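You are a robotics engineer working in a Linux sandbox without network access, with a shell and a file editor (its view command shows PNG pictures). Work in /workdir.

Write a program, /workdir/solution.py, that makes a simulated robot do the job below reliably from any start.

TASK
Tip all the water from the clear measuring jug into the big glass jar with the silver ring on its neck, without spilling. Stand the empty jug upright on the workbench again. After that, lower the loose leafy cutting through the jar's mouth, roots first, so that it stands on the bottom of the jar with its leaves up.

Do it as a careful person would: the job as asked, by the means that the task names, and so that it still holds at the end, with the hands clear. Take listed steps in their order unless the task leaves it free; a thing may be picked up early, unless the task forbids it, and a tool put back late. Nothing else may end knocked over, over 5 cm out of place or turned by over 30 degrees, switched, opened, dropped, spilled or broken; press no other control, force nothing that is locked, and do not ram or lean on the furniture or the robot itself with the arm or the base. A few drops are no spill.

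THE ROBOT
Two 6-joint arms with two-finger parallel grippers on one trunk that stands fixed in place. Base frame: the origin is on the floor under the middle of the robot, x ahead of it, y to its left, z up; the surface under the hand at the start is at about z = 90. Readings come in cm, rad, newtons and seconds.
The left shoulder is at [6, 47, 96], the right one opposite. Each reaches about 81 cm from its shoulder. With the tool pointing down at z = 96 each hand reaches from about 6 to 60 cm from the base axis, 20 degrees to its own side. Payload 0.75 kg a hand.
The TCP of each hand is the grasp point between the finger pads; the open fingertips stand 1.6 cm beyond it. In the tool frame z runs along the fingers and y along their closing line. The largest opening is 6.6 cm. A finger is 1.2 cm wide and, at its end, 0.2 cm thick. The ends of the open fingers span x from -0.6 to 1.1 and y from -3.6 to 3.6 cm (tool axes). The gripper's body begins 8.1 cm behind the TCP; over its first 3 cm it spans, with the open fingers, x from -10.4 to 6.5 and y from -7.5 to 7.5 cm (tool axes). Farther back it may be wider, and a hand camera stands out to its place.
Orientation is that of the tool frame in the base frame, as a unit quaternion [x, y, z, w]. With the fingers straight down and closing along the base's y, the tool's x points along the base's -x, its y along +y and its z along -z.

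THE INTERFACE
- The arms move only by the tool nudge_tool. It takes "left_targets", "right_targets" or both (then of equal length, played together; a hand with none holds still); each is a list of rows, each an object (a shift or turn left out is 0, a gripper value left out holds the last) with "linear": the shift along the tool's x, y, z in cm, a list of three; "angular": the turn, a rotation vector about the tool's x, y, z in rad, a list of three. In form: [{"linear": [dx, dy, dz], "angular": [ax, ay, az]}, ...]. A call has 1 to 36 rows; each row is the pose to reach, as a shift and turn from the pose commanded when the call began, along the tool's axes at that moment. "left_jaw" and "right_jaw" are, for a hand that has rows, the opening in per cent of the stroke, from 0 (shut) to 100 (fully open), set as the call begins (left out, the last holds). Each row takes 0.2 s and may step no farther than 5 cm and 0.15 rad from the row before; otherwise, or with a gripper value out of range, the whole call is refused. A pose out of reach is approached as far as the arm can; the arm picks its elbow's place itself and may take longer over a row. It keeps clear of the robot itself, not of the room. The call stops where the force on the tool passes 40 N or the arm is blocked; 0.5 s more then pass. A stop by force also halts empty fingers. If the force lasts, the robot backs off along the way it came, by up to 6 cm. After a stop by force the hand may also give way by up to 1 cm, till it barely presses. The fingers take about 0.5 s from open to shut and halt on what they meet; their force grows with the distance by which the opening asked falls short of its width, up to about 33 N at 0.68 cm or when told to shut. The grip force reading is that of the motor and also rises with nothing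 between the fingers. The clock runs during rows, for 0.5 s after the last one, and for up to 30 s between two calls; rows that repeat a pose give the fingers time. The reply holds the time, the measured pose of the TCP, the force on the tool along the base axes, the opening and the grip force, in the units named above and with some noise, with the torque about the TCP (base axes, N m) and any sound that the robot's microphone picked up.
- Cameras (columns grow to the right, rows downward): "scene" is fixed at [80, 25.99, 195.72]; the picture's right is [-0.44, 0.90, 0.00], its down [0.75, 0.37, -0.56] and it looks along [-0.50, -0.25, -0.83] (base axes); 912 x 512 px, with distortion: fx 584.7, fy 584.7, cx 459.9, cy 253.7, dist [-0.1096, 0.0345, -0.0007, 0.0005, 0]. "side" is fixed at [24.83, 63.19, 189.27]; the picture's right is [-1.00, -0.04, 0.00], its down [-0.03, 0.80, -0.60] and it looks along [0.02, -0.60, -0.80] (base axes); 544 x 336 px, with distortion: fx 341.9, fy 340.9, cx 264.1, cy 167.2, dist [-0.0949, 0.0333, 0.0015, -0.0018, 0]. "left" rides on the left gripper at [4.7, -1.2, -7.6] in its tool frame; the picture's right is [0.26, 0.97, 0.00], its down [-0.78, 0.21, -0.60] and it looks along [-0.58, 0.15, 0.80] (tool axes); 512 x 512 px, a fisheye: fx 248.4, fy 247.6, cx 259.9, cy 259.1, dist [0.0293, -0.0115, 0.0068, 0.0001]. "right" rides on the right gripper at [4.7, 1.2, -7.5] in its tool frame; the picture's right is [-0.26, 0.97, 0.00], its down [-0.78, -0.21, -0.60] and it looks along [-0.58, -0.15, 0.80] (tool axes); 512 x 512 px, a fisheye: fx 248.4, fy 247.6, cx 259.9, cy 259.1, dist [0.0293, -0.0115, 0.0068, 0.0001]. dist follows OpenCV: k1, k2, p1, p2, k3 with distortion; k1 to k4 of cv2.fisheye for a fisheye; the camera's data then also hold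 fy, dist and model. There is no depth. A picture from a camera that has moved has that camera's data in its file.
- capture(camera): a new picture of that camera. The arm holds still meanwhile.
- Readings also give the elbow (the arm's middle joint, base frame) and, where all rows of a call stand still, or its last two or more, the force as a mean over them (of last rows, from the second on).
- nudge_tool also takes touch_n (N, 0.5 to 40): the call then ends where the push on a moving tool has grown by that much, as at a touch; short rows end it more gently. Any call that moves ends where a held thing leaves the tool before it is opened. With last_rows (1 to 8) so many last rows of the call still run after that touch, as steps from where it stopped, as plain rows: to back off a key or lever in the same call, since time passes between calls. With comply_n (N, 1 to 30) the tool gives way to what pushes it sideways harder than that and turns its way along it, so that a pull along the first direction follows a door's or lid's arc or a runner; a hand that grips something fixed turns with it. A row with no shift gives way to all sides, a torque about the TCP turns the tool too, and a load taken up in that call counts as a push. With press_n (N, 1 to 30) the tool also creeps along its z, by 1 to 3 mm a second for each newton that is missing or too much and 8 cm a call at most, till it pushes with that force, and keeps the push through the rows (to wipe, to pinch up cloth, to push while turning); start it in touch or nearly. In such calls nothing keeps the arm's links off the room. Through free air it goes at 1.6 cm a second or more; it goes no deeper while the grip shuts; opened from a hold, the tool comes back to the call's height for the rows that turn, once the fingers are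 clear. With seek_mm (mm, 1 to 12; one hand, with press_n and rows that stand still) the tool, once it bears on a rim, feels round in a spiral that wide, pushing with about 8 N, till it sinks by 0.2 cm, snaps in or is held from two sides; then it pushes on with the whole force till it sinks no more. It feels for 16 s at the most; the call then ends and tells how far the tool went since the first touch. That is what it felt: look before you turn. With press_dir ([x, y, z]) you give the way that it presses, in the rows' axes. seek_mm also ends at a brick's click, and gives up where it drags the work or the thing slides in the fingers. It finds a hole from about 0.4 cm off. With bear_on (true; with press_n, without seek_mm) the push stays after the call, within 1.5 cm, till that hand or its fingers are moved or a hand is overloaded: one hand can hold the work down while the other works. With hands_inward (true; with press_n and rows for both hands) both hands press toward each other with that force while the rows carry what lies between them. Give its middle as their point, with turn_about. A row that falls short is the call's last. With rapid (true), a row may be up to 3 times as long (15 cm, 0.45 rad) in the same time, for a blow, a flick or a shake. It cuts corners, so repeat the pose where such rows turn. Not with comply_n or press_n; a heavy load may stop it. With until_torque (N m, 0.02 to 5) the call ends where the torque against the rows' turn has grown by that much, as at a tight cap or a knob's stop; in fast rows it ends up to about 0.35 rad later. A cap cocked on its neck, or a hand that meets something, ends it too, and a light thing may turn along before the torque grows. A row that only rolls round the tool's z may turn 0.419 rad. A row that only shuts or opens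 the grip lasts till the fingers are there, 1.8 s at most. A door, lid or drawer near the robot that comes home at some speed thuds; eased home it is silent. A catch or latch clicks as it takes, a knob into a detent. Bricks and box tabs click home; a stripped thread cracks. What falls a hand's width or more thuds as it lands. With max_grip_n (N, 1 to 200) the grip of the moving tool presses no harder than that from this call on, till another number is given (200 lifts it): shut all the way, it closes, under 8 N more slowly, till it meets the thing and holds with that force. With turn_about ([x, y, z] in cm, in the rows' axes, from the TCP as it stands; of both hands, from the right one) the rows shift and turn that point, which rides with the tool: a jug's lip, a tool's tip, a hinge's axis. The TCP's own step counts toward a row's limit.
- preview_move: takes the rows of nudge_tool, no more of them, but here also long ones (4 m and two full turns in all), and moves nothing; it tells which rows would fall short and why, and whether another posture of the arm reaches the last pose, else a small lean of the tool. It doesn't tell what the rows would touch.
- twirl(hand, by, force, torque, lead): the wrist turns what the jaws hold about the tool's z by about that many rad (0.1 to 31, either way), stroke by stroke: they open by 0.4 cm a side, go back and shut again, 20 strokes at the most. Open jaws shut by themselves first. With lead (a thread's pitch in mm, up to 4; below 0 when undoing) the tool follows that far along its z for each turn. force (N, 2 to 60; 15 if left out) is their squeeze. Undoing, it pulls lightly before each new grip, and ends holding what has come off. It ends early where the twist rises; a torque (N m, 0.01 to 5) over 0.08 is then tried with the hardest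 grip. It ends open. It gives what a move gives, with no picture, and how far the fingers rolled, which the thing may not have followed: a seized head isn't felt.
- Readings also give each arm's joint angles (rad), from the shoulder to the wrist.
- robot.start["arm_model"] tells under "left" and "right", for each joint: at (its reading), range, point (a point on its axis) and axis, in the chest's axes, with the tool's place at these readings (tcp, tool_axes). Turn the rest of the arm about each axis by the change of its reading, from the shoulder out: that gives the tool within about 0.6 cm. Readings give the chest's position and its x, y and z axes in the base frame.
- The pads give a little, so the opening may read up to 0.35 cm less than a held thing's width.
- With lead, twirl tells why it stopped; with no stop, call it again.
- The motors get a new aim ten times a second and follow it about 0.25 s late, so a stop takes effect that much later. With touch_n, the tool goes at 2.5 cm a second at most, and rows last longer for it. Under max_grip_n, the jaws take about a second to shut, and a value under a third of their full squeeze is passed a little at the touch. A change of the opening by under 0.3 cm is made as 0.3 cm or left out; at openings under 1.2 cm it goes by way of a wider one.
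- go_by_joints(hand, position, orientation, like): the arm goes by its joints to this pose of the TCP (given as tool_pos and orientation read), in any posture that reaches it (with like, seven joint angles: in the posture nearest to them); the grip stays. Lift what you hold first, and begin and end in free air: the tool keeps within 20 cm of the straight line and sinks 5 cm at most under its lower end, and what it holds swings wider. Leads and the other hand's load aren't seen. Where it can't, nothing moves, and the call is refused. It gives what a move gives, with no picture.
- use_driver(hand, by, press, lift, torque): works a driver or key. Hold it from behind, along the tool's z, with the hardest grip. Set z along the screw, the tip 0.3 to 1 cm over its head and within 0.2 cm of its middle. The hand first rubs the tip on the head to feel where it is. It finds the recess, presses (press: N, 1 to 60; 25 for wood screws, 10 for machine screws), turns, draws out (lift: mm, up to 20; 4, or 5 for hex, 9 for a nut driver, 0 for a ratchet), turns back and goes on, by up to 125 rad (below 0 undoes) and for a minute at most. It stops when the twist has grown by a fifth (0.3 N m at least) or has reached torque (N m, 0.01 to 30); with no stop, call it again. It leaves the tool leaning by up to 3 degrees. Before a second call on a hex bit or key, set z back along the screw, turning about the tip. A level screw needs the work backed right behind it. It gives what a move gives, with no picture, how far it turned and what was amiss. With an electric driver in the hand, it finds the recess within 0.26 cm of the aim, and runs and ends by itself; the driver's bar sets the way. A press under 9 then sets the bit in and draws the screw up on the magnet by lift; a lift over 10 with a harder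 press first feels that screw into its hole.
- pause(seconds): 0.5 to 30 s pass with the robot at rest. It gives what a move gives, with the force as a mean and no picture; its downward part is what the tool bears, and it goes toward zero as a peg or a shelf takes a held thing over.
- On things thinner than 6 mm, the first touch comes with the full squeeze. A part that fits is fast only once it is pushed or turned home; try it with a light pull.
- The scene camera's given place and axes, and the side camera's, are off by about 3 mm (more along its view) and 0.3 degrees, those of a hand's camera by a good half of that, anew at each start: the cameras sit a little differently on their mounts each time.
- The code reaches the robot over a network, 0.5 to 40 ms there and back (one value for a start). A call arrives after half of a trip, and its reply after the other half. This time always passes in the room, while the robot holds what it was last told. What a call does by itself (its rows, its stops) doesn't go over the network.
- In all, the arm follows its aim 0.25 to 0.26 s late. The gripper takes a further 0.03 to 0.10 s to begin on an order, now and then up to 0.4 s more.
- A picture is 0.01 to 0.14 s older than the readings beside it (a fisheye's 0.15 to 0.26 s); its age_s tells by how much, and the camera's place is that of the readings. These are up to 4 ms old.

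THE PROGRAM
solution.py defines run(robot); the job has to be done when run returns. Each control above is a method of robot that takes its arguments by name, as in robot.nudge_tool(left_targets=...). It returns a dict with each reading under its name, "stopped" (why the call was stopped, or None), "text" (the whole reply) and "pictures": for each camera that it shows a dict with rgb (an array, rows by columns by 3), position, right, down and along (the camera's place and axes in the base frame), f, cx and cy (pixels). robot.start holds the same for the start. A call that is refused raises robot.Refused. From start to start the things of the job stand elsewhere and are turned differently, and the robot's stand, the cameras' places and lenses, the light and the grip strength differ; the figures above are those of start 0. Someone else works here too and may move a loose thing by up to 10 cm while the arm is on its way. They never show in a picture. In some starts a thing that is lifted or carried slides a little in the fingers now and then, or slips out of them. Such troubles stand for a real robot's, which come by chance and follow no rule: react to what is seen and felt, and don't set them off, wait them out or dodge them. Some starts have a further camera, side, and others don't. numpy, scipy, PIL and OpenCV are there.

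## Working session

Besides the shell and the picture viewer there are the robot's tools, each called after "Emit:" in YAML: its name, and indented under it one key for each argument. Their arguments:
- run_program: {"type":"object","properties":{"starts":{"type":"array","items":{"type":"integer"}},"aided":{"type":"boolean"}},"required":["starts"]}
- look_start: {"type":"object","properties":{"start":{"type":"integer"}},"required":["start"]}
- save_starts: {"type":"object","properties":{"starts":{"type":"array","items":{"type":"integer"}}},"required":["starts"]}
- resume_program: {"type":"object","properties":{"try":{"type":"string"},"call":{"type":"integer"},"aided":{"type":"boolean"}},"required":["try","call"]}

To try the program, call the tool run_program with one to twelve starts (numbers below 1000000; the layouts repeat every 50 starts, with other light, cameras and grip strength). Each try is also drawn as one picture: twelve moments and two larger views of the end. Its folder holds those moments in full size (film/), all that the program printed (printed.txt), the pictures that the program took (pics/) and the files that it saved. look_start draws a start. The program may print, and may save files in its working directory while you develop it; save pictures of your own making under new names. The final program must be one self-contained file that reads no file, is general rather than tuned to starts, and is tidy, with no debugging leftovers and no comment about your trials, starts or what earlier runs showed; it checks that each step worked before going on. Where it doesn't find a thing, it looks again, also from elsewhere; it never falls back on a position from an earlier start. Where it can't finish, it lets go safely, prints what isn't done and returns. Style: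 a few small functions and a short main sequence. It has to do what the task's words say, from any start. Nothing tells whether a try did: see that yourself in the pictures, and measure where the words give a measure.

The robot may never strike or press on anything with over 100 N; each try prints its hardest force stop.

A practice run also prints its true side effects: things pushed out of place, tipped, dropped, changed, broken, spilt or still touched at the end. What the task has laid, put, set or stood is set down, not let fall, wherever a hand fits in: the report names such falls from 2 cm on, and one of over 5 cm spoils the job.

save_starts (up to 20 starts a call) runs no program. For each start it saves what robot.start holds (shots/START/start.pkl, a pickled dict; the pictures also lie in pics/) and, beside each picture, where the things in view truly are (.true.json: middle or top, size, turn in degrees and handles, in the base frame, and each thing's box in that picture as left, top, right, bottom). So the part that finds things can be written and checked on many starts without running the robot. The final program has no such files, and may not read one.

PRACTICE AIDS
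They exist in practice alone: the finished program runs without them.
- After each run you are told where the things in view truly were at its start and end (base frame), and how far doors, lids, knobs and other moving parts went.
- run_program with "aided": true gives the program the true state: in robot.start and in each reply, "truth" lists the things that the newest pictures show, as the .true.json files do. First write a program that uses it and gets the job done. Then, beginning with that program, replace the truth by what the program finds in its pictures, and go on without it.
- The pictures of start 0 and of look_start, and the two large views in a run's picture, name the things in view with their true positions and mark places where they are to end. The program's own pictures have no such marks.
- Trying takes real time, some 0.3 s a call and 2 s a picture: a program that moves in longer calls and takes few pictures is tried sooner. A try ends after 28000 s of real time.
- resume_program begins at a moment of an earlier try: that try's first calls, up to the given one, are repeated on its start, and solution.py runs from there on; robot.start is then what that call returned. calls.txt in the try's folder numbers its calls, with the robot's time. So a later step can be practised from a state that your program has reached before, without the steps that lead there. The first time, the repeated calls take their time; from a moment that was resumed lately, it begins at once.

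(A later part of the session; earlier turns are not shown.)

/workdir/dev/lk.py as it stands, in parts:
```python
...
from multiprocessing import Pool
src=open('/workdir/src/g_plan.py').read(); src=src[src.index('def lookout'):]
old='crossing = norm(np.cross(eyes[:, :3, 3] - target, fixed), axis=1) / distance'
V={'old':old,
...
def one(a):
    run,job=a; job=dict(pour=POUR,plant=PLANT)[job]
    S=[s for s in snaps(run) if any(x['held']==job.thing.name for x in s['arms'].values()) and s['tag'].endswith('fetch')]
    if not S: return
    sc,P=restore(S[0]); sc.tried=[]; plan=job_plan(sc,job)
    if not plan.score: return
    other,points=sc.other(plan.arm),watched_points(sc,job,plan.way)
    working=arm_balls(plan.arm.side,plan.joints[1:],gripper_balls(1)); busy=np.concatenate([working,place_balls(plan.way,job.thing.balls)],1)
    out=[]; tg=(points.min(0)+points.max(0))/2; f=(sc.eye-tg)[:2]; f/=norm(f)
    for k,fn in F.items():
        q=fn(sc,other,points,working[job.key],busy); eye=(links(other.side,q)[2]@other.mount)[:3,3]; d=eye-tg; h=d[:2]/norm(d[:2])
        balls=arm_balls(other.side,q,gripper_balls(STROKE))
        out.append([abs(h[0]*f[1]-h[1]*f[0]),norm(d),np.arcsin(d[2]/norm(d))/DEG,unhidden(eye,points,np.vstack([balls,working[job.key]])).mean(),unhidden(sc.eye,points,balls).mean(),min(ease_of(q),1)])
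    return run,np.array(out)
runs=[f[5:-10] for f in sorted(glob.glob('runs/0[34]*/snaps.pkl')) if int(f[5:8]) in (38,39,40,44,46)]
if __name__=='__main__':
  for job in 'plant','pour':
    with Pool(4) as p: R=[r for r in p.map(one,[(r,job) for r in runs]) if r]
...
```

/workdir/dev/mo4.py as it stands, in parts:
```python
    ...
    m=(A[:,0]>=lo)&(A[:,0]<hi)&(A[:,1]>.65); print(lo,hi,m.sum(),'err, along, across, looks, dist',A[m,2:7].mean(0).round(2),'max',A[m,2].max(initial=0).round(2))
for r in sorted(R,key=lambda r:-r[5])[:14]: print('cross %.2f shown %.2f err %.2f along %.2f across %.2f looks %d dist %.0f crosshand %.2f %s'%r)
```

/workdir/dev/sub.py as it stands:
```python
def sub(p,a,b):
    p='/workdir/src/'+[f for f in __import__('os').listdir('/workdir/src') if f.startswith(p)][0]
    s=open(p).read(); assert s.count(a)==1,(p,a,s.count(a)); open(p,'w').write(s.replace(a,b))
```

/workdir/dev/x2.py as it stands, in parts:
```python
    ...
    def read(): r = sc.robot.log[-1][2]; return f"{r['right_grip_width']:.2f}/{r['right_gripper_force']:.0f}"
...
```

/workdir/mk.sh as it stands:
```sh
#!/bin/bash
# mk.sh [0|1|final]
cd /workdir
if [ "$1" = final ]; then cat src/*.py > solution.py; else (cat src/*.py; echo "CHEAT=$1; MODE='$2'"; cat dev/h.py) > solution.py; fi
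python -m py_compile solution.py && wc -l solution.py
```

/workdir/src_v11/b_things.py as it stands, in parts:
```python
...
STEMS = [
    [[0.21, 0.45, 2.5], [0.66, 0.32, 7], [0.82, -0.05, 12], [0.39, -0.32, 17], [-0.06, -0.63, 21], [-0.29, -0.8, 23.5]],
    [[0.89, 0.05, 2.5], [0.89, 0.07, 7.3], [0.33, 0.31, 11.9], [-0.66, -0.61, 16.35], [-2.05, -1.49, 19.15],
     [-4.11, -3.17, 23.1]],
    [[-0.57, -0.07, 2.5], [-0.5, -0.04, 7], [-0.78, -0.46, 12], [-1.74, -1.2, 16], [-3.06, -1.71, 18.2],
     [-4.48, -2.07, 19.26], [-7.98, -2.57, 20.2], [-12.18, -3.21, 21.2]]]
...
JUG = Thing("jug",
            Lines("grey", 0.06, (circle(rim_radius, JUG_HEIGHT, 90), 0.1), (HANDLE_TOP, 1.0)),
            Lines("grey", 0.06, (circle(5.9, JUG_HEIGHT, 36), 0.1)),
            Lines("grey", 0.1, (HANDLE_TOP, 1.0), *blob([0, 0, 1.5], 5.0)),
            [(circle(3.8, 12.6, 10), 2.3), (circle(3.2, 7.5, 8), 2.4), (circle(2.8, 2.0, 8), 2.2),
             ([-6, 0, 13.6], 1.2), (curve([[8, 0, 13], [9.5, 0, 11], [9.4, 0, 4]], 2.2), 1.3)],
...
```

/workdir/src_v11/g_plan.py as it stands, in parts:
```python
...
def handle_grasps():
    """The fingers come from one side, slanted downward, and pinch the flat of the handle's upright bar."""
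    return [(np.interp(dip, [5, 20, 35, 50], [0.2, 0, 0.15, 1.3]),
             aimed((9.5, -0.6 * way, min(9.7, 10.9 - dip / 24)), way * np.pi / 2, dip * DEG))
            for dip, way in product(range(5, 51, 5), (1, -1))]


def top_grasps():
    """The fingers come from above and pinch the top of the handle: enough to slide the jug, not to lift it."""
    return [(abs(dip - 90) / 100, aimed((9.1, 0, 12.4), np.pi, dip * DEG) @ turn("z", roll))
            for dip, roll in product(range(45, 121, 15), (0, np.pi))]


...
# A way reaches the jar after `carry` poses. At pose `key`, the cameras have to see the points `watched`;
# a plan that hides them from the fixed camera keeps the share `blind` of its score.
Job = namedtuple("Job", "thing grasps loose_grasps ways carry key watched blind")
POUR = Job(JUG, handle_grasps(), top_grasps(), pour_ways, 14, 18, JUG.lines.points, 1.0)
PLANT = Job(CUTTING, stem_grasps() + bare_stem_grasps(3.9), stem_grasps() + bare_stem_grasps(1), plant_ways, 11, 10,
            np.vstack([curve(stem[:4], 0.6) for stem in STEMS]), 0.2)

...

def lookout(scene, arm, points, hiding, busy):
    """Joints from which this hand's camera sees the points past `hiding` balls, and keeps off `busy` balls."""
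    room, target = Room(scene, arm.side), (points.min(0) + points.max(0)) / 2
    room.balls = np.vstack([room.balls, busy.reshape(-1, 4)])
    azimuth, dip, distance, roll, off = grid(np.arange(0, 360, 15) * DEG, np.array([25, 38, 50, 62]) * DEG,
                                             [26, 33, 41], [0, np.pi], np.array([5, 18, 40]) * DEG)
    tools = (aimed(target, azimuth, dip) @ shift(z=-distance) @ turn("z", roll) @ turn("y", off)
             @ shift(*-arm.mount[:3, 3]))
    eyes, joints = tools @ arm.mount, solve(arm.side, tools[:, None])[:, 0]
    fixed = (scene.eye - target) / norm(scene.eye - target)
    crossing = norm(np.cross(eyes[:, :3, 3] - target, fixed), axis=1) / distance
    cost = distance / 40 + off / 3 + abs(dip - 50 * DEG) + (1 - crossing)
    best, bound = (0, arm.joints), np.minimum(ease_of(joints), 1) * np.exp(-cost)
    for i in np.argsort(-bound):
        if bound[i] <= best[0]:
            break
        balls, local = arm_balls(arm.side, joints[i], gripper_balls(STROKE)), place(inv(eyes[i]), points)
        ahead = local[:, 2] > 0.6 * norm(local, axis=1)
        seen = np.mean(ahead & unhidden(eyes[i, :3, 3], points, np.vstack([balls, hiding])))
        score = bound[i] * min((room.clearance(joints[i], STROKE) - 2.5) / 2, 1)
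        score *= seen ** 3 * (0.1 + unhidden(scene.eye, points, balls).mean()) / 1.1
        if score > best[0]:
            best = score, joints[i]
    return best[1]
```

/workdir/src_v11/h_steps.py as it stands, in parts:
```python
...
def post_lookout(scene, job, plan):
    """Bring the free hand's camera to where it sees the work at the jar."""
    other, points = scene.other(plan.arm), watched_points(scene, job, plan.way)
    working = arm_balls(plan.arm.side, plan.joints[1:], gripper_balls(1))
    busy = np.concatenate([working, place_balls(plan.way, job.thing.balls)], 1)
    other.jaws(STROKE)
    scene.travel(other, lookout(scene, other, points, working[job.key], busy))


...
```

```bash
cd /workdir && cat dev/sub.py && python - <<'E'
exec(open('dev/sub.py').read())
sub('g','''# a plan that hides them from the fixed camera keeps the share `blind` of its score.
Job = namedtuple("Job", "thing grasps loose_grasps ways carry key watched blind")
POUR = Job(JUG, handle_grasps(), top_grasps(), pour_ways, 14, 18, JUG.lines.points, 1.0)''',
'''# a plan that hides them from the fixed camera keeps the share `blind` of its score. `parallax` weighs the angle
# between two views by the axis that it turns about: upright stems are placed only by views from different sides.
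Job = namedtuple("Job", "thing grasps loose_grasps ways carry key watched blind parallax")
POUR = Job(JUG, handle_grasps(), top_grasps(), pour_ways, 14, 18, JUG.lines.points, 1.0, (1, 1, 1))''')
sub('g','''for stem in STEMS]), 0.2)''','''for stem in STEMS]), 0.2, (0, 0, 2.2))''')
sub('g','def lookout(scene, arm, points, hiding, busy):','def lookout(scene, arm, points, parallax, hiding, busy):')
sub('g','crossing = norm(np.cross(eyes[:, :3, 3] - target, fixed), axis=1) / distance','crossing = np.minimum(norm(np.cross(eyes[:, :3, 3] - target, fixed) * parallax, axis=1) / distance, 1)')
sub('h','lookout(scene, other, points, working[job.key], busy)','lookout(scene, other, points, job.parallax, working[job.key], busy)')
E
python - <<'E'
s=open('/workdir/dev/lk.py').read()
a=s.index("src=open"); b=s.index("def one")
s=s[:a]+"V=F={'old':lambda sc,o,p,h,b: lookout(sc,o,p,(1,1,1),h,b),'new':lambda sc,o,p,h,b: lookout(sc,o,p,PLANT.parallax,h,b)}\n"+s[b:]
s=s.replace("for job in 'plant','pour':","for job in 'plant',:").replace("in (38,39,40,44,46)","in (34,35,36,38,39,40,44,46)").replace("s['tag'].endswith('fetch')","'turn_round' not in s['tag'] and 'fetch' in s['tag']")
open('/workdir/dev/lk.py','w').write(s)
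E
python dev/lk.py
```

```text
def sub(p,a,b):
    p='/workdir/src/'+[f for f in __import__('os').listdir('/workdir/src') if f.startswith(p)][0]
    s=open(p).read(); assert s.count(a)==1,(p,a,s.count(a)); open(p,'w').write(s.replace(a,b))
plant 47 cross dist dip seen scene ease
old [ 0.73 28.19 37.83  1.    1.    0.99] cross<.35: 8 min [ 0.06 26.   25.    1.    1.    0.83]
new [ 0.83 28.83 34.89  1.    1.    1.  ] cross<.35: 0 min [ 0.54 26.   25.    1.    1.    0.94]
034_start75 [ 0.19 26.   50.    1.    1.    1.  ] [ 0.83 26.   38.    1.    1.    1.  ]
034_start78 [ 0.2  41.   38.    1.    1.    0.98] [ 0.55 41.   25.    1.    1.    1.  ]
035_start105 [ 0.27 26.   50.    1.    1.    1.  ] [ 0.97 33.   38.    1.    1.    1.  ]
038_start32 [ 0.06 33.   38.    1.    1.    1.  ] [ 0.75 41.   25.    1.    1.    1.  ]
039_start119 [ 0.28 33.   38.    1.    1.    0.83] [ 0.73 41.   25.    1.    1.    1.  ]
039_start121 [ 0.21 41.   38.    1.    1.    1.  ] [ 0.54 41.   25.    1.    1.    1.  ]
040_start125 [ 0.24 26.   50.    1.    1.    1.  ] [ 0.86 26.   38.    1.    1.    1.  ]
040_start128 [ 0.21 41.   38.    1.    1.    0.97] [ 0.54 41.   25.    1.    1.    1.  ]
```

```bash
cd /workdir && ./mk.sh 0 plant
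```

```text
1369 solution.py
```

Emit:
run_program:
  starts: [99,149,82,169,171,178,94,98]
  aided: true

```text
start 99: the program ran to its end; ended at 201 s after 120 calls; force stops 0; side effects: none; picture: runs/047_start99/film.png
truly, at the start (base frame, cm): measuring jug middle [32.2, 22.3, 97.2], turned 154.0 degrees; big mason jar middle [35.0, 4.6, 98.7], turned 85.0 degrees; workbench top top [58.5, -18.0, 90.0], turned -90.0 degrees; pothos cutting middle [28.9, -14.8, 103.9], turned -1.0 degrees; mason jar top [35.0, 4.6, 90.4], turned 85.0 degrees; bottle opener middle [35.5, 60.4, 90.6], turned -146.0 degrees; pliers middle [51.4, -44.1, 90.8], turned -90.0 degrees; case clip middle [47.8, 62.1, 91.3], turned to -0.0 degrees (shut 0.0, open 90.0); kitchen scale tare button middle [53.9, 31.5, 91.9], slid to -0.0 (shut 0.0, open 0.2); sponge middle [58.0, -53.5, 91.6]; 9 mm heat-shrink tube middle [56.2, 57.9, 90.6], turned -90.0 degrees; 9 mm heat-shrink tube middle [56.1, 58.9, 90.6], turned -90.0 degrees; second drone motor middle [51.7, -26.2, 91.9], turned to -0.0 degrees (shut 0.0, open 360.0); 9 mm heat-shrink tube middle [56.1, 59.9, 90.6], turned -90.0 degrees; 9 mm heat-shrink tube middle [56.2, 60.9, 90.6], turned -90.0 degrees; 9 mm heat-shrink tube middle [56.2, 61.9, 90.6], turned -90.0 degrees
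truly, at the end (base frame, cm): measuring jug middle [32.2, 22.3, 97.2], turned 154.0 degrees; big mason jar middle [35.0, 4.6, 98.7], turned 85.0 degrees; workbench top top [58.5, -18.0, 90.0], turned -90.0 degrees; pothos cutting middle [32.8, 8.8, 104.3], turned -84.0 degrees; mason jar top [35.0, 4.6, 90.4], turned 85.0 degrees; jar ring middle [35.0, 4.6, 106.6], turned 85.0 degrees; bottle opener middle [35.5, 60.4, 90.6], turned -146.0 degrees; pliers middle [51.4, -44.1, 90.8], turned -90.0 degrees; second drone motor middle [51.7, -26.2, 91.9], turned to -0.0 degrees (shut 0.0, open 360.0)
truly, parts that move: case clip turns from 0 (shut) to 90 (open) degrees: -0 at the start, -0 to -0 on the way, -0 at the end; kitchen scale tare button slides from 0 (shut) to 2 (open) mm: -0 at the start, -0 to -0 on the way, -0 at the end; second drone motor turns from 0 (shut) to 360 (open) degrees: -0 at the start, -0 to -0 on the way, -0 at the end; key ring turns from -5 (shut) to 150 (open) degrees: -0.5 at the start, -0.5 to -0.5 on the way, -0.5 at the end; second drone motor turns from 0 (shut) to 360 (open) degrees: -0 at the start, -0 to -0 on the way, -0 at the end; second drone motor turns from 0 (shut) to 360 (open) degrees: -0 at the start, -0 to -0 on the way, -0 at the end; second drone motor turns from 0 (shut) to 360 (open) degrees: -0 at the start, -0 to -0 on the way, -0 at the end; second drone motor turns from 0 (shut) to 360 (open) degrees: -0 at the start, -0 to -0 on the way, -0 at the end

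start 149: the program ran to its end; ended at 214 s after 146 calls; force stops 0; side effects: none; picture: runs/047_start149/film.png
truly, at the start (base frame, cm): measuring jug middle [32.2, 22.3, 97.2], turned 154.0 degrees; big mason jar middle [35.0, 4.6, 98.7], turned 85.0 degrees; workbench top top [58.5, -18.0, 90.0], turned -90.0 degrees; pothos cutting middle [28.9, -14.8, 103.9], turned -1.0 degrees; mason jar top [35.0, 4.6, 90.4], turned 85.0 degrees; bottle opener middle [35.5, 60.4, 90.6], turned -146.0 degrees; key ring middle [38.7, 62.5, 90.3], turned to -0.5 degrees (shut -5.0, open 150.0); pliers middle [51.4, -44.1, 90.8], turned -90.0 degrees; case clip middle [47.8, 62.1, 91.3], turned to -0.0 degrees (shut 0.0, open 90.0); 4 mm heat-shrink tube middle [50.8, 57.6, 90.7], turned -90.0 degrees; 4 mm heat-shrink tube middle [51.0, 58.1, 90.7], turned -90.0 degrees; 4 mm heat-shrink tube middle [51.0, 57.4, 90.4], turned -90.0 degrees; 4 mm heat-shrink tube middle [51.1, 58.5, 90.7], turned -90.0 degrees; 4 mm heat-shrink tube middle [51.0, 58.9, 90.7], turned -90.0 degrees; 4 mm heat-shrink tube middle [51.1, 59.3, 90.7], turned -90.0 degrees; 4 mm heat-shrink tube middle [51.0, 59.7, 90.7], turned -90.0 degrees
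truly, at the end (base frame, cm): measuring jug middle [32.2, 22.3, 97.2], turned 154.0 degrees; big mason jar middle [35.0, 4.6, 98.7], turned 85.0 degrees; workbench top top [58.5, -18.0, 90.0], turned -90.0 degrees; pothos cutting middle [30.2, 5.5, 104.3], turned -32.0 degrees; mason jar top [35.0, 4.6, 90.4], turned 85.0 degrees; jar ring middle [35.0, 4.6, 106.6], turned 85.0 degrees; pliers middle [51.4, -44.1, 90.8], turned -90.0 degrees
truly, parts that move: key ring turns from -5 (shut) to 150 (open) degrees: -0.5 at the start, -0.5 to -0.5 on the way, -0.5 at the end; case clip turns from 0 (shut) to 90 (open) degrees: -0 at the start, -0 to -0 on the way, -0 at the end; second drone motor turns from 0 (shut) to 360 (open) degrees: -0 at the start, -0 to -0 on the way, -0 at the end; second drone motor turns from 0 (shut) to 360 (open) degrees: -0 at the start, -0 to -0 on the way, -0 at the end; second drone motor turns from 0 (shut) to 360 (open) degrees: -0 at the start, -0 to -0 on the way, -0 at the end; second drone motor turns from 0 (shut) to 360 (open) degrees: -0 at the start, -0 to -0 on the way, -0 at the end; second drone motor turns from 0 (shut) to 360 (open) degrees: -0 at the start, -0 to -0 on the way, -0 at the end; kitchen scale tare button slides from 0 (shut) to 2 (open) mm: -0 at the start, -0 to -0 on the way, -0 at the end

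start 82: the program ran to its end; ended at 201 s after 117 calls; force stops 0; side effects: none; picture: runs/047_start82/film.png
truly, at the start (base frame, cm): measuring jug middle [36.5, 25.4, 97.2], turned -96.0 degrees; big mason jar middle [40.9, 7.0, 98.7], turned -135.0 degrees; workbench top top [58.5, -8.0, 90.0], turned -90.0 degrees; pothos cutting middle [34.6, -16.8, 103.9], turned 112.0 degrees; mason jar top [40.9, 7.0, 90.4], turned -135.0 degrees; kitchen scale tare button middle [53.9, 41.5, 91.9], slid to -0.0 (shut 0.0, open 0.2); bottle opener middle [35.5, 70.4, 90.6], turned -146.0 degrees; pliers middle [51.4, -34.1, 90.8], turned -90.0 degrees; 9 mm heat-shrink tube middle [53.5, 36.7, 90.4], turned -85.0 degrees; sponge middle [58.0, -43.5, 91.6]; 9 mm heat-shrink tube middle [54.7, 35.0, 90.4], turned -93.0 degrees; pack C yellow plug middle [60.0, 26.8, 101.0], turned 5.0 degrees; pack checker middle [56.2, 30.0, 91.3], turned -90.0 degrees; kitchen scale middle [62.5, 47.0, 90.9], turned -90.0 degrees; red battery lead middle [59.8, 22.6, 100.0]; black battery lead middle [60.3, 22.5, 100.3]
truly, at the end (base frame, cm): measuring jug middle [36.5, 25.4, 97.2], turned -96.0 degrees; big mason jar middle [40.9, 7.0, 98.7], turned -135.0 degrees; workbench top top [58.5, -8.0, 90.0], turned -90.0 degrees; pothos cutting middle [45.3, 4.9, 104.3], turned 129.0 degrees; mason jar top [40.9, 7.0, 90.4], turned -135.0 degrees; jar ring middle [40.9, 7.0, 106.6], turned -135.0 degrees; pliers middle [51.4, -34.1, 90.8], turned -90.0 degrees
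truly, parts that move: kitchen scale tare button slides from 0 (shut) to 2 (open) mm: -0 at the start, -0 to -0 on the way, -0 at the end; second drone motor turns from 0 (shut) to 360 (open) degrees: -0 at the start, -0 to -0 on the way, -0 at the end; second drone motor turns from 0 (shut) to 360 (open) degrees: -0 at the start, -0 to -0 on the way, -0 at the end; second drone motor turns from 0 (shut) to 360 (open) degrees: -0 at the start, -0 to -0 on the way, -0 at the end; second drone motor turns from 0 (shut) to 360 (open) degrees: -0 at the start, -0 to -0 on the way, -0 at the end

start 169: the program ran to its end; ended at 196 s after 118 calls; force stops 0; side effects: none; picture: runs/047_start169/film.png
truly, at the start (base frame, cm): measuring jug middle [43.0, 33.0, 97.2], turned -21.0 degrees; big mason jar middle [45.7, 2.9, 98.7], turned 118.0 degrees; workbench top top [63.5, -18.0, 90.0], turned -90.0 degrees; pothos cutting middle [37.1, -18.6, 103.9], turned 108.0 degrees; mason jar top [45.7, 2.9, 90.4], turned 118.0 degrees; bottle opener middle [40.5, 60.4, 90.6], turned -146.0 degrees; pliers middle [56.4, -44.1, 90.8], turned -90.0 degrees; case clip middle [52.8, 62.1, 91.3], turned to -0.0 degrees (shut 0.0, open 90.0); kitchen scale tare button middle [58.9, 31.5, 91.9], slid to -0.0 (shut 0.0, open 0.2); sponge middle [63.0, -53.5, 91.6]; second drone motor middle [56.7, -26.2, 91.9], turned to -0.0 degrees (shut 0.0, open 360.0); 9 mm heat-shrink tube middle [61.2, 57.9, 90.6], turned -90.0 degrees; 9 mm heat-shrink tube middle [61.1, 58.9, 90.6], turned -90.0 degrees; 9 mm heat-shrink tube middle [61.1, 59.9, 90.6], turned -90.0 degrees; 9 mm heat-shrink tube middle [61.2, 60.9, 90.6], turned -90.0 degrees; 9 mm heat-shrink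 tube middle [61.2, 61.9, 90.6], turned -90.0 degrees
truly, at the end (base frame, cm): measuring jug middle [43.0, 33.0, 97.2], turned -21.0 degrees; big mason jar middle [45.7, 2.9, 98.7], turned 118.0 degrees; workbench top top [63.5, -18.0, 90.0], turned -90.0 degrees; pothos cutting middle [49.1, -0.5, 104.3], turned 116.0 degrees; mason jar top [45.7, 2.9, 90.4], turned 118.0 degrees; bottle opener middle [40.5, 60.4, 90.6], turned -146.0 degrees
truly, parts that move: case clip turns from 0 (shut) to 90 (open) degrees: -0 at the start, -0 to -0 on the way, -0 at the end; kitchen scale tare button slides from 0 (shut) to 2 (open) mm: -0 at the start, -0 to -0 on the way, -0 at the end; second drone motor turns from 0 (shut) to 360 (open) degrees: -0 at the start, -0 to -0 on the way, -0 at the end; second drone motor turns from 0 (shut) to 360 (open) degrees: -0 at the start, -0 to -0 on the way, -0 at the end; second drone motor turns from 0 (shut) to 360 (open) degrees: -0 at the start, -0 to -0 on the way, -0 at the end; top middle parts cabinet drawer slides from 0 (shut) to 125 (open) mm: 0 at the start, 0 to 0 on the way, 0 at the end; bottom middle parts cabinet drawer slides from 0 (shut) to 125 (open) mm: 0 at the start, 0 to 0 on the way, 0 at the end

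start 171: the program ran to its end; ended at 207 s after 115 calls; force stops 0; side effects: none; picture: runs/047_start171/film.png
truly, at the start (base frame, cm): measuring jug middle [29.0, 28.0, 97.2], turned 115.0 degrees; big mason jar middle [36.5, 5.7, 98.7], turned -115.0 degrees; workbench top top [58.5, -18.0, 90.0], turned -90.0 degrees; pothos cutting middle [29.7, -21.0, 103.9], turned 66.0 degrees; mason jar top [36.5, 5.7, 90.4], turned -115.0 degrees; bottle opener middle [35.5, 60.4, 90.6], turned -146.0 degrees; key ring middle [38.7, 62.5, 90.3], turned to -0.5 degrees (shut -5.0, open 150.0); pliers middle [51.4, -44.1, 90.8], turned -90.0 degrees; case clip middle [47.8, 62.1, 91.3], turned to -0.0 degrees (shut 0.0, open 90.0); 4 mm heat-shrink tube middle [50.8, 57.6, 90.7], turned -90.0 degrees; 4 mm heat-shrink tube middle [51.0, 58.1, 90.7], turned -90.0 degrees; 4 mm heat-shrink tube middle [51.1, 58.5, 90.7], turned -90.0 degrees; 4 mm heat-shrink tube middle [51.0, 58.9, 90.7], turned -90.0 degrees; 4 mm heat-shrink tube middle [51.1, 59.3, 90.7], turned -90.0 degrees; 4 mm heat-shrink tube middle [51.0, 59.7, 90.7], turned -90.0 degrees; 4 mm heat-shrink tube middle [50.9, 60.1, 90.7], turned -89.0 degrees
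truly, at the end (base frame, cm): measuring jug middle [29.0, 28.0, 97.2], turned 115.0 degrees; big mason jar middle [36.5, 5.7, 98.7], turned -115.0 degrees; workbench top top [58.5, -18.0, 90.0], turned -90.0 degrees; pothos cutting middle [38.1, 0.9, 104.3], turned 90.0 degrees; mason jar top [36.5, 5.7, 90.4], turned -115.0 degrees; jar ring middle [36.5, 5.7, 106.6], turned -115.0 degrees; bottle opener middle [35.5, 60.4, 90.6], turned -146.0 degrees; pliers middle [51.4, -44.1, 90.8], turned -90.0 degrees
truly, parts that move: key ring turns from -5 (shut) to 150 (open) degrees: -0.5 at the start, -0.5 to -0.5 on the way, -0.5 at the end; case clip turns from 0 (shut) to 90 (open) degrees: -0 at the start, -0 to -0 on the way, -0 at the end; second drone motor turns from 0 (shut) to 360 (open) degrees: -0 at the start, -0 to -0 on the way, -0 at the end; second drone motor turns from 0 (shut) to 360 (open) degrees: -0 at the start, -0 to -0 on the way, -0 at the end; second drone motor turns from 0 (shut) to 360 (open) degrees: -0 at the start, -0 to -0 on the way, -0 at the end; kitchen scale tare button slides from 0 (shut) to 2 (open) mm: -0 at the start, -0 to -0 on the way, -0 at the end

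start 178: the program ran to its end; ended at 302 s after 141 calls; force stops 0; side effects: none; picture: runs/047_start178/film.png
truly, at the start (base frame, cm): measuring jug middle [36.7, 35.9, 97.2], turned -48.0 degrees; big mason jar middle [37.4, 4.8, 98.7], turned -125.0 degrees; workbench top top [58.5, -18.0, 90.0], turned -90.0 degrees; pothos cutting middle [38.0, -18.5, 103.9], turned 121.0 degrees; mason jar top [37.4, 4.8, 90.4], turned -125.0 degrees; bottle opener middle [35.5, 60.4, 90.6], turned -146.0 degrees; key ring middle [38.7, 62.5, 90.3], turned to -0.5 degrees (shut -5.0, open 150.0); pliers middle [51.4, -44.1, 90.8], turned -90.0 degrees; case clip middle [47.8, 62.1, 91.3], turned to -0.0 degrees (shut 0.0, open 90.0); 4 mm heat-shrink tube middle [50.8, 57.6, 90.7], turned -90.0 degrees; 4 mm heat-shrink tube middle [51.0, 58.1, 90.7], turned -90.0 degrees; 4 mm heat-shrink tube middle [51.0, 57.4, 90.4], turned -90.0 degrees; 4 mm heat-shrink tube middle [51.1, 58.5, 90.7], turned -90.0 degrees; 4 mm heat-shrink tube middle [51.0, 58.9, 90.7], turned -90.0 degrees; 4 mm heat-shrink tube middle [51.1, 59.3, 90.7], turned -90.0 degrees; 4 mm heat-shrink tube middle [51.0, 59.7, 90.7], turned -90.0 degrees
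truly, at the end (base frame, cm): measuring jug middle [36.7, 35.9, 97.2], turned -48.0 degrees; big mason jar middle [37.4, 4.8, 98.7], turned -125.0 degrees; workbench top top [58.5, -18.0, 90.0], turned -90.0 degrees; pothos cutting middle [38.6, 0.2, 104.3], turned 82.0 degrees; mason jar top [37.4, 4.8, 90.4], turned -125.0 degrees; jar ring middle [37.4, 4.8, 106.6], turned -125.0 degrees; bottle opener middle [35.5, 60.4, 90.6], turned -146.0 degrees; pliers middle [51.4, -44.1, 90.8], turned -90.0 degrees; second drone motor middle [51.7, -26.2, 91.9], turned to -0.0 degrees (shut 0.0, open 360.0)
truly, parts that move: key ring turns from -5 (shut) to 150 (open) degrees: -0.5 at the start, -0.5 to -0.5 on the way, -0.5 at the end; case clip turns from 0 (shut) to 90 (open) degrees: -0 at the start, -0 to -0 on the way, -0 at the end; second drone motor turns from 0 (shut) to 360 (open) degrees: -0 at the start, -0 to -0 on the way, -0 at the end; kitchen scale tare button slides from 0 (shut) to 2 (open) mm: -0 at the start, -0 to -0 on the way, -0 at the end; second drone motor turns from 0 (shut) to 360 (open) degrees: -0 at the start, -0 to -0 on the way, -0 at the end; second drone motor turns from 0 (shut) to 360 (open) degrees: -0 at the start, -0 to -0 on the way, -0 at the end
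pour: the jug is not to be found

start 94: the program ran to its end; ended at 383 s after 309 calls; force stops 0; side effects: none; picture: runs/047_start94/film.png
truly, at the start (base frame, cm): measuring jug middle [43.7, 37.0, 97.2], turned -135.0 degrees; big mason jar middle [47.4, 14.9, 98.7], turned 167.0 degrees; workbench top top [63.5, -13.0, 90.0], turned -90.0 degrees; pothos cutting middle [43.4, -18.8, 103.9], turned 175.0 degrees; mason jar top [47.4, 14.9, 90.4], turned 167.0 degrees; pliers middle [56.4, -39.1, 90.8], turned -90.0 degrees; jar ring middle [47.4, 14.9, 106.6], turned 167.0 degrees; kitchen scale tare button middle [58.9, 36.5, 91.9], slid to -0.0 (shut 0.0, open 0.2); case clip middle [52.8, 67.1, 91.3], turned to -0.0 degrees (shut 0.0, open 90.0); 9 mm heat-shrink tube middle [58.5, 31.7, 90.4], turned -85.0 degrees; sponge middle [63.0, -48.5, 91.6]; 9 mm heat-shrink tube middle [59.7, 30.0, 90.4], turned -93.0 degrees; 9 mm heat-shrink tube middle [61.2, 62.9, 90.6], turned -90.0 degrees; 9 mm heat-shrink tube middle [61.1, 63.9, 90.6], turned -90.0 degrees; 9 mm heat-shrink tube middle [61.1, 64.9, 90.6], turned -90.0 degrees; second drone motor middle [56.7, -21.2, 91.9], turned to -0.0 degrees (shut 0.0, open 360.0)
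truly, at the end (base frame, cm): measuring jug middle [43.7, 37.0, 97.2], turned -135.0 degrees; big mason jar middle [47.4, 14.8, 98.7], turned 165.0 degrees; workbench top top [63.5, -13.0, 90.0], turned -90.0 degrees; pothos cutting middle [52.7, 15.1, 104.5], turned 160.0 degrees; mason jar top [47.4, 14.8, 90.4], turned 165.0 degrees; jar ring middle [47.4, 14.8, 106.6], turned 165.0 degrees
truly, parts that move: kitchen scale tare button slides from 0 (shut) to 2 (open) mm: -0 at the start, -0 to -0 on the way, -0 at the end; case clip turns from 0 (shut) to 90 (open) degrees: -0 at the start, -0 to -0 on the way, -0 at the end; second drone motor turns from 0 (shut) to 360 (open) degrees: -0 at the start, -0 to -0 on the way, -0 at the end; second drone motor turns from 0 (shut) to 360 (open) degrees: -0 at the start, -0 to -0 on the way, -0 at the end; second drone motor turns from 0 (shut) to 360 (open) degrees: -0 at the start, -0 to -0 on the way, -0 at the end; second drone motor turns from 0 (shut) to 360 (open) degrees: -0 at the start, -0 to -0 on the way, -0 at the end; second drone motor turns from 0 (shut) to 360 (open) degrees: -0 at the start, -0 to -0 on the way, -0 at the end

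start 98: the program ran to its end; ended at 195 s after 117 calls; force stops 0; side effects: none; picture: runs/047_start98/film.png
truly, at the start (base frame, cm): measuring jug middle [39.6, 34.7, 97.2], turned -58.0 degrees; big mason jar middle [41.3, 2.9, 98.7], turned -101.0 degrees; pothos cutting middle [32.4, -31.2, 103.9], turned 56.0 degrees; mason jar top [41.3, 2.9, 90.4], turned -101.0 degrees; bottle opener middle [35.5, 60.4, 90.6], turned -146.0 degrees; key ring middle [38.7, 62.5, 90.3], turned to -0.5 degrees (shut -5.0, open 150.0); pliers middle [51.4, -44.1, 90.8], turned -90.0 degrees; case clip middle [47.8, 62.1, 91.3], turned to -0.0 degrees (shut 0.0, open 90.0); kitchen scale tare button middle [53.9, 31.5, 91.9], slid to -0.0 (shut 0.0, open 0.2); sponge middle [58.0, -53.5, 91.6]; 9 mm heat-shrink tube middle [56.2, 57.9, 90.6], turned -90.0 degrees; 9 mm heat-shrink tube middle [56.1, 58.9, 90.6], turned -90.0 degrees; second drone motor middle [51.7, -26.2, 91.9], turned to -0.0 degrees (shut 0.0, open 360.0); 9 mm heat-shrink tube middle [56.1, 59.9, 90.6], turned -90.0 degrees; 9 mm heat-shrink tube middle [56.2, 60.9, 90.6], turned -90.0 degrees; 9 mm heat-shrink tube middle [56.2, 61.9, 90.6], turned -90.0 degrees
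truly, at the end (base frame, cm): measuring jug middle [39.6, 34.7, 97.2], turned -58.0 degrees; big mason jar middle [41.3, 2.9, 98.7], turned -101.0 degrees; workbench top top [58.5, -18.0, 90.0], turned -90.0 degrees; pothos cutting middle [44.0, -0.8, 104.3], turned 102.0 degrees; mason jar top [41.3, 2.9, 90.4], turned -101.0 degrees; jar ring middle [41.3, 2.9, 106.6], turned -101.0 degrees; pliers middle [51.4, -44.1, 90.8], turned -90.0 degrees; second drone motor middle [51.7, -26.2, 91.9], turned to -0.0 degrees (shut 0.0, open 360.0)
truly, parts that move: key ring turns from -5 (shut) to 150 (open) degrees: -0.5 at the start, -0.5 to -0.5 on the way, -0.5 at the end; case clip turns from 0 (shut) to 90 (open) degrees: -0 at the start, -0 to -0 on the way, -0 at the end; kitchen scale tare button slides from 0 (shut) to 2 (open) mm: -0 at the start, -0 to -0 on the way, -0 at the end; second drone motor turns from 0 (shut) to 360 (open) degrees: -0 at the start, -0 to -0 on the way, -0 at the end; second drone motor turns from 0 (shut) to 360 (open) degrees: -0 at the start, -0 to -0 on the way, -0 at the end; second drone motor turns from 0 (shut) to 360 (open) degrees: -0 at the start, -0 to -0 on the way, -0 at the end; second drone motor turns from 0 (shut) to 360 (open) degrees: -0 at the start, -0 to -0 on the way, -0 at the end
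```

```bash
cd /workdir && sed -i "s/^for r in sorted(R,key=lambda r:-r\[5\])\[:14\]:/for r in [r for r in R if r[-1][:3]>=sys.argv[1]]:/" dev/mo4.py && python dev/mo4.py 046; grep -H "release\|!!" runs/047_start*/log.txt | cut -c1-170
```

```text
65
0 0.2 5 err, along, across, looks, dist [ 0.17  0.09  0.06 11.8  40.03] max 0.27
0.2 0.4 3 err, along, across, looks, dist [ 0.18  0.09  0.08  4.   30.83] max 0.3
0.4 0.6 6 err, along, across, looks, dist [ 0.32  0.22  0.13  7.83 35.01] max 0.96
0.6 0.8 13 err, along, across, looks, dist [ 0.15  0.06  0.07  4.31 30.65] max 0.26
0.8 1.1 29 err, along, across, looks, dist [ 0.16  0.05  0.09  4.62 29.9 ] max 0.4
cross 0.18 shown 0.90 err 0.27 along 0.24 across 0.09 looks 40 dist 36 crosshand 0.98 046_start99
cross 0.42 shown 1.00 err 0.96 along 0.86 across 0.40 looks 27 dist 42 crosshand 1.00 047_start94
cross 0.44 shown 0.90 err 0.32 along 0.22 across 0.06 looks 4 dist 36 crosshand 0.98 046_start49
cross 0.65 shown 0.90 err 0.13 along 0.03 across 0.10 looks 4 dist 28 crosshand 0.77 047_start99
cross 0.74 shown 1.00 err 0.18 along 0.01 across 0.04 looks 8 dist 28 crosshand 0.11 047_start149
cross 0.78 shown 1.00 err 0.26 along 0.08 across 0.20 looks 4 dist 43 crosshand 0.87 047_start82
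cross 0.78 shown 1.00 err 0.15 along 0.08 across 0.04 looks 4 dist 43 crosshand 0.72 047_start169
cross 0.80 shown 1.00 err 0.13 along 0.12 across 0.02 looks 4 dist 28 crosshand 0.92 047_start98
cross 0.94 shown 0.90 err 0.24 along 0.09 across 0.05 looks 4 dist 43 crosshand 0.40 047_start178
cross 0.99 shown 0.70 err 0.40 along 0.08 across 0.35 looks 4 dist 35 crosshand 0.92 047_start171
runs/047_start149/log.txt:  release cutting est z 0.38 true 0.29999999999999716 tilt 1 Fz [6.0, -2.9, 3.1, 5.5, 5.2, 4.9, 5.8, 6.8, 8.7, 10.7, 2.1]
runs/047_start149/log.txt:  !! moved 132 pothos cutting [30.1, 5.2, 104.3] -32.0 -> [30.2, 5.5, 104.3] -32.0 tilt 0
runs/047_start169/log.txt:  release cutting est z -0.03 true 0.29999999999999716 tilt 1 Fz [3.9, 5.6, -2.6, -0.7, 3.9, 5.6, 5.3, 5.1, 6.6, 6.1]
runs/047_start169/log.txt:  !! moved 106 pothos cutting [49.9, -0.2, 104.3] 124.0 -> [50.4, -0.4, 105.3] 121.0 tilt 7
runs/047_start169/log.txt:  !! moved 107 pothos cutting [50.4, -0.4, 105.3] 121.0 -> [49.1, -0.5, 104.3] 116.0 tilt 0
runs/047_start171/log.txt:  release cutting est z 0.30 true 0.4000000000000057 tilt 0 Fz [4.6, -4.6, -0.1, 4.4, 4.7, 5.4, 5.5, 2.9, 7.0, 5.4]
runs/047_start178/log.txt:  release cutting est z 0.47 true 0.4000000000000057 tilt 0 Fz [6.2, -0.6, 3.1, 5.6, 2.8, 5.0, 5.8, 8.3, 11.1, 0.5]
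runs/047_start82/log.txt:  release cutting est z 0.41 true 0.29999999999999716 tilt 1 Fz [6.0, 6.9, 5.0, 5.4, 5.9, 7.1, 9.6, 11.2, 0.4]
runs/047_start94/log.txt:  release cutting est z 0.58 true -0.20000000000000284 tilt 1 Fz [-2.4, -1.5, -6.0, -0.2, -5.5, -4.4, -0.1]
runs/047_start94/log.txt:  !! moved 41 pothos cutting [42.8, -11.8, 103.9] 139.0 -> [42.9, -11.5, 103.9] 138.0 tilt 0
runs/047_start94/log.txt:  !! moved 120 big mason jar [47.4, 14.9, 98.7] 167.0 -> [47.0, 14.7, 98.9] 167.0 tilt 3
runs/047_start94/log.txt:  !! moved 125 big mason jar [47.0, 14.7, 98.9] 167.0 -> [47.4, 14.9, 98.7] 166.0 tilt 0
runs/047_start94/log.txt:  !! moved 170 big mason jar [47.2, 14.8, 98.8] 166.0 -> [46.9, 14.6, 98.9] 166.0 tilt 4
runs/047_start94/log.txt:  !! moved 175 big mason jar [46.9, 14.5, 98.9] 166.0 -> [47.4, 14.8, 98.7] 165.0 tilt 0
runs/047_start94/log.txt:  !! moved 245 big mason jar [47.4, 14.8, 98.7] 165.0 -> [47.2, 14.4, 98.9] 165.0 tilt 3
runs/047_start94/log.txt:  !! moved 250 big mason jar [47.1, 14.4, 98.9] 165.0 -> [47.4, 14.8, 98.7] 165.0 tilt 0
runs/047_start94/log.txt:  release cutting est z 0.25 true 0.4000000000000057 tilt 2 Fz [4.2, 5.4, 2.9, 1.5, 7.0, 5.9, 4.8, 6.3, 5.5, 5.9]
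runs/047_start98/log.txt:  release cutting est z 0.03 true 0.20000000000000284 tilt 1 Fz [4.1, 6.6, -2.8, 3.6, 5.7, 4.9, 4.8, 6.1, 6.1, 5.2]
runs/047_start98/log.txt:  !! moved 103 pothos cutting [44.0, -1.1, 104.3] 102.0 -> [44.0, -0.8, 104.3] 102.0 tilt 0
runs/047_start99/log.txt:  release cutting est z 0.24 true 0.4000000000000057 tilt 0 Fz [4.3, -6.3, -3.4, 6.3, 2.6, 5.3, 6.3, 4.8, 5.3, 6.2, 8.4, 0.8]
```

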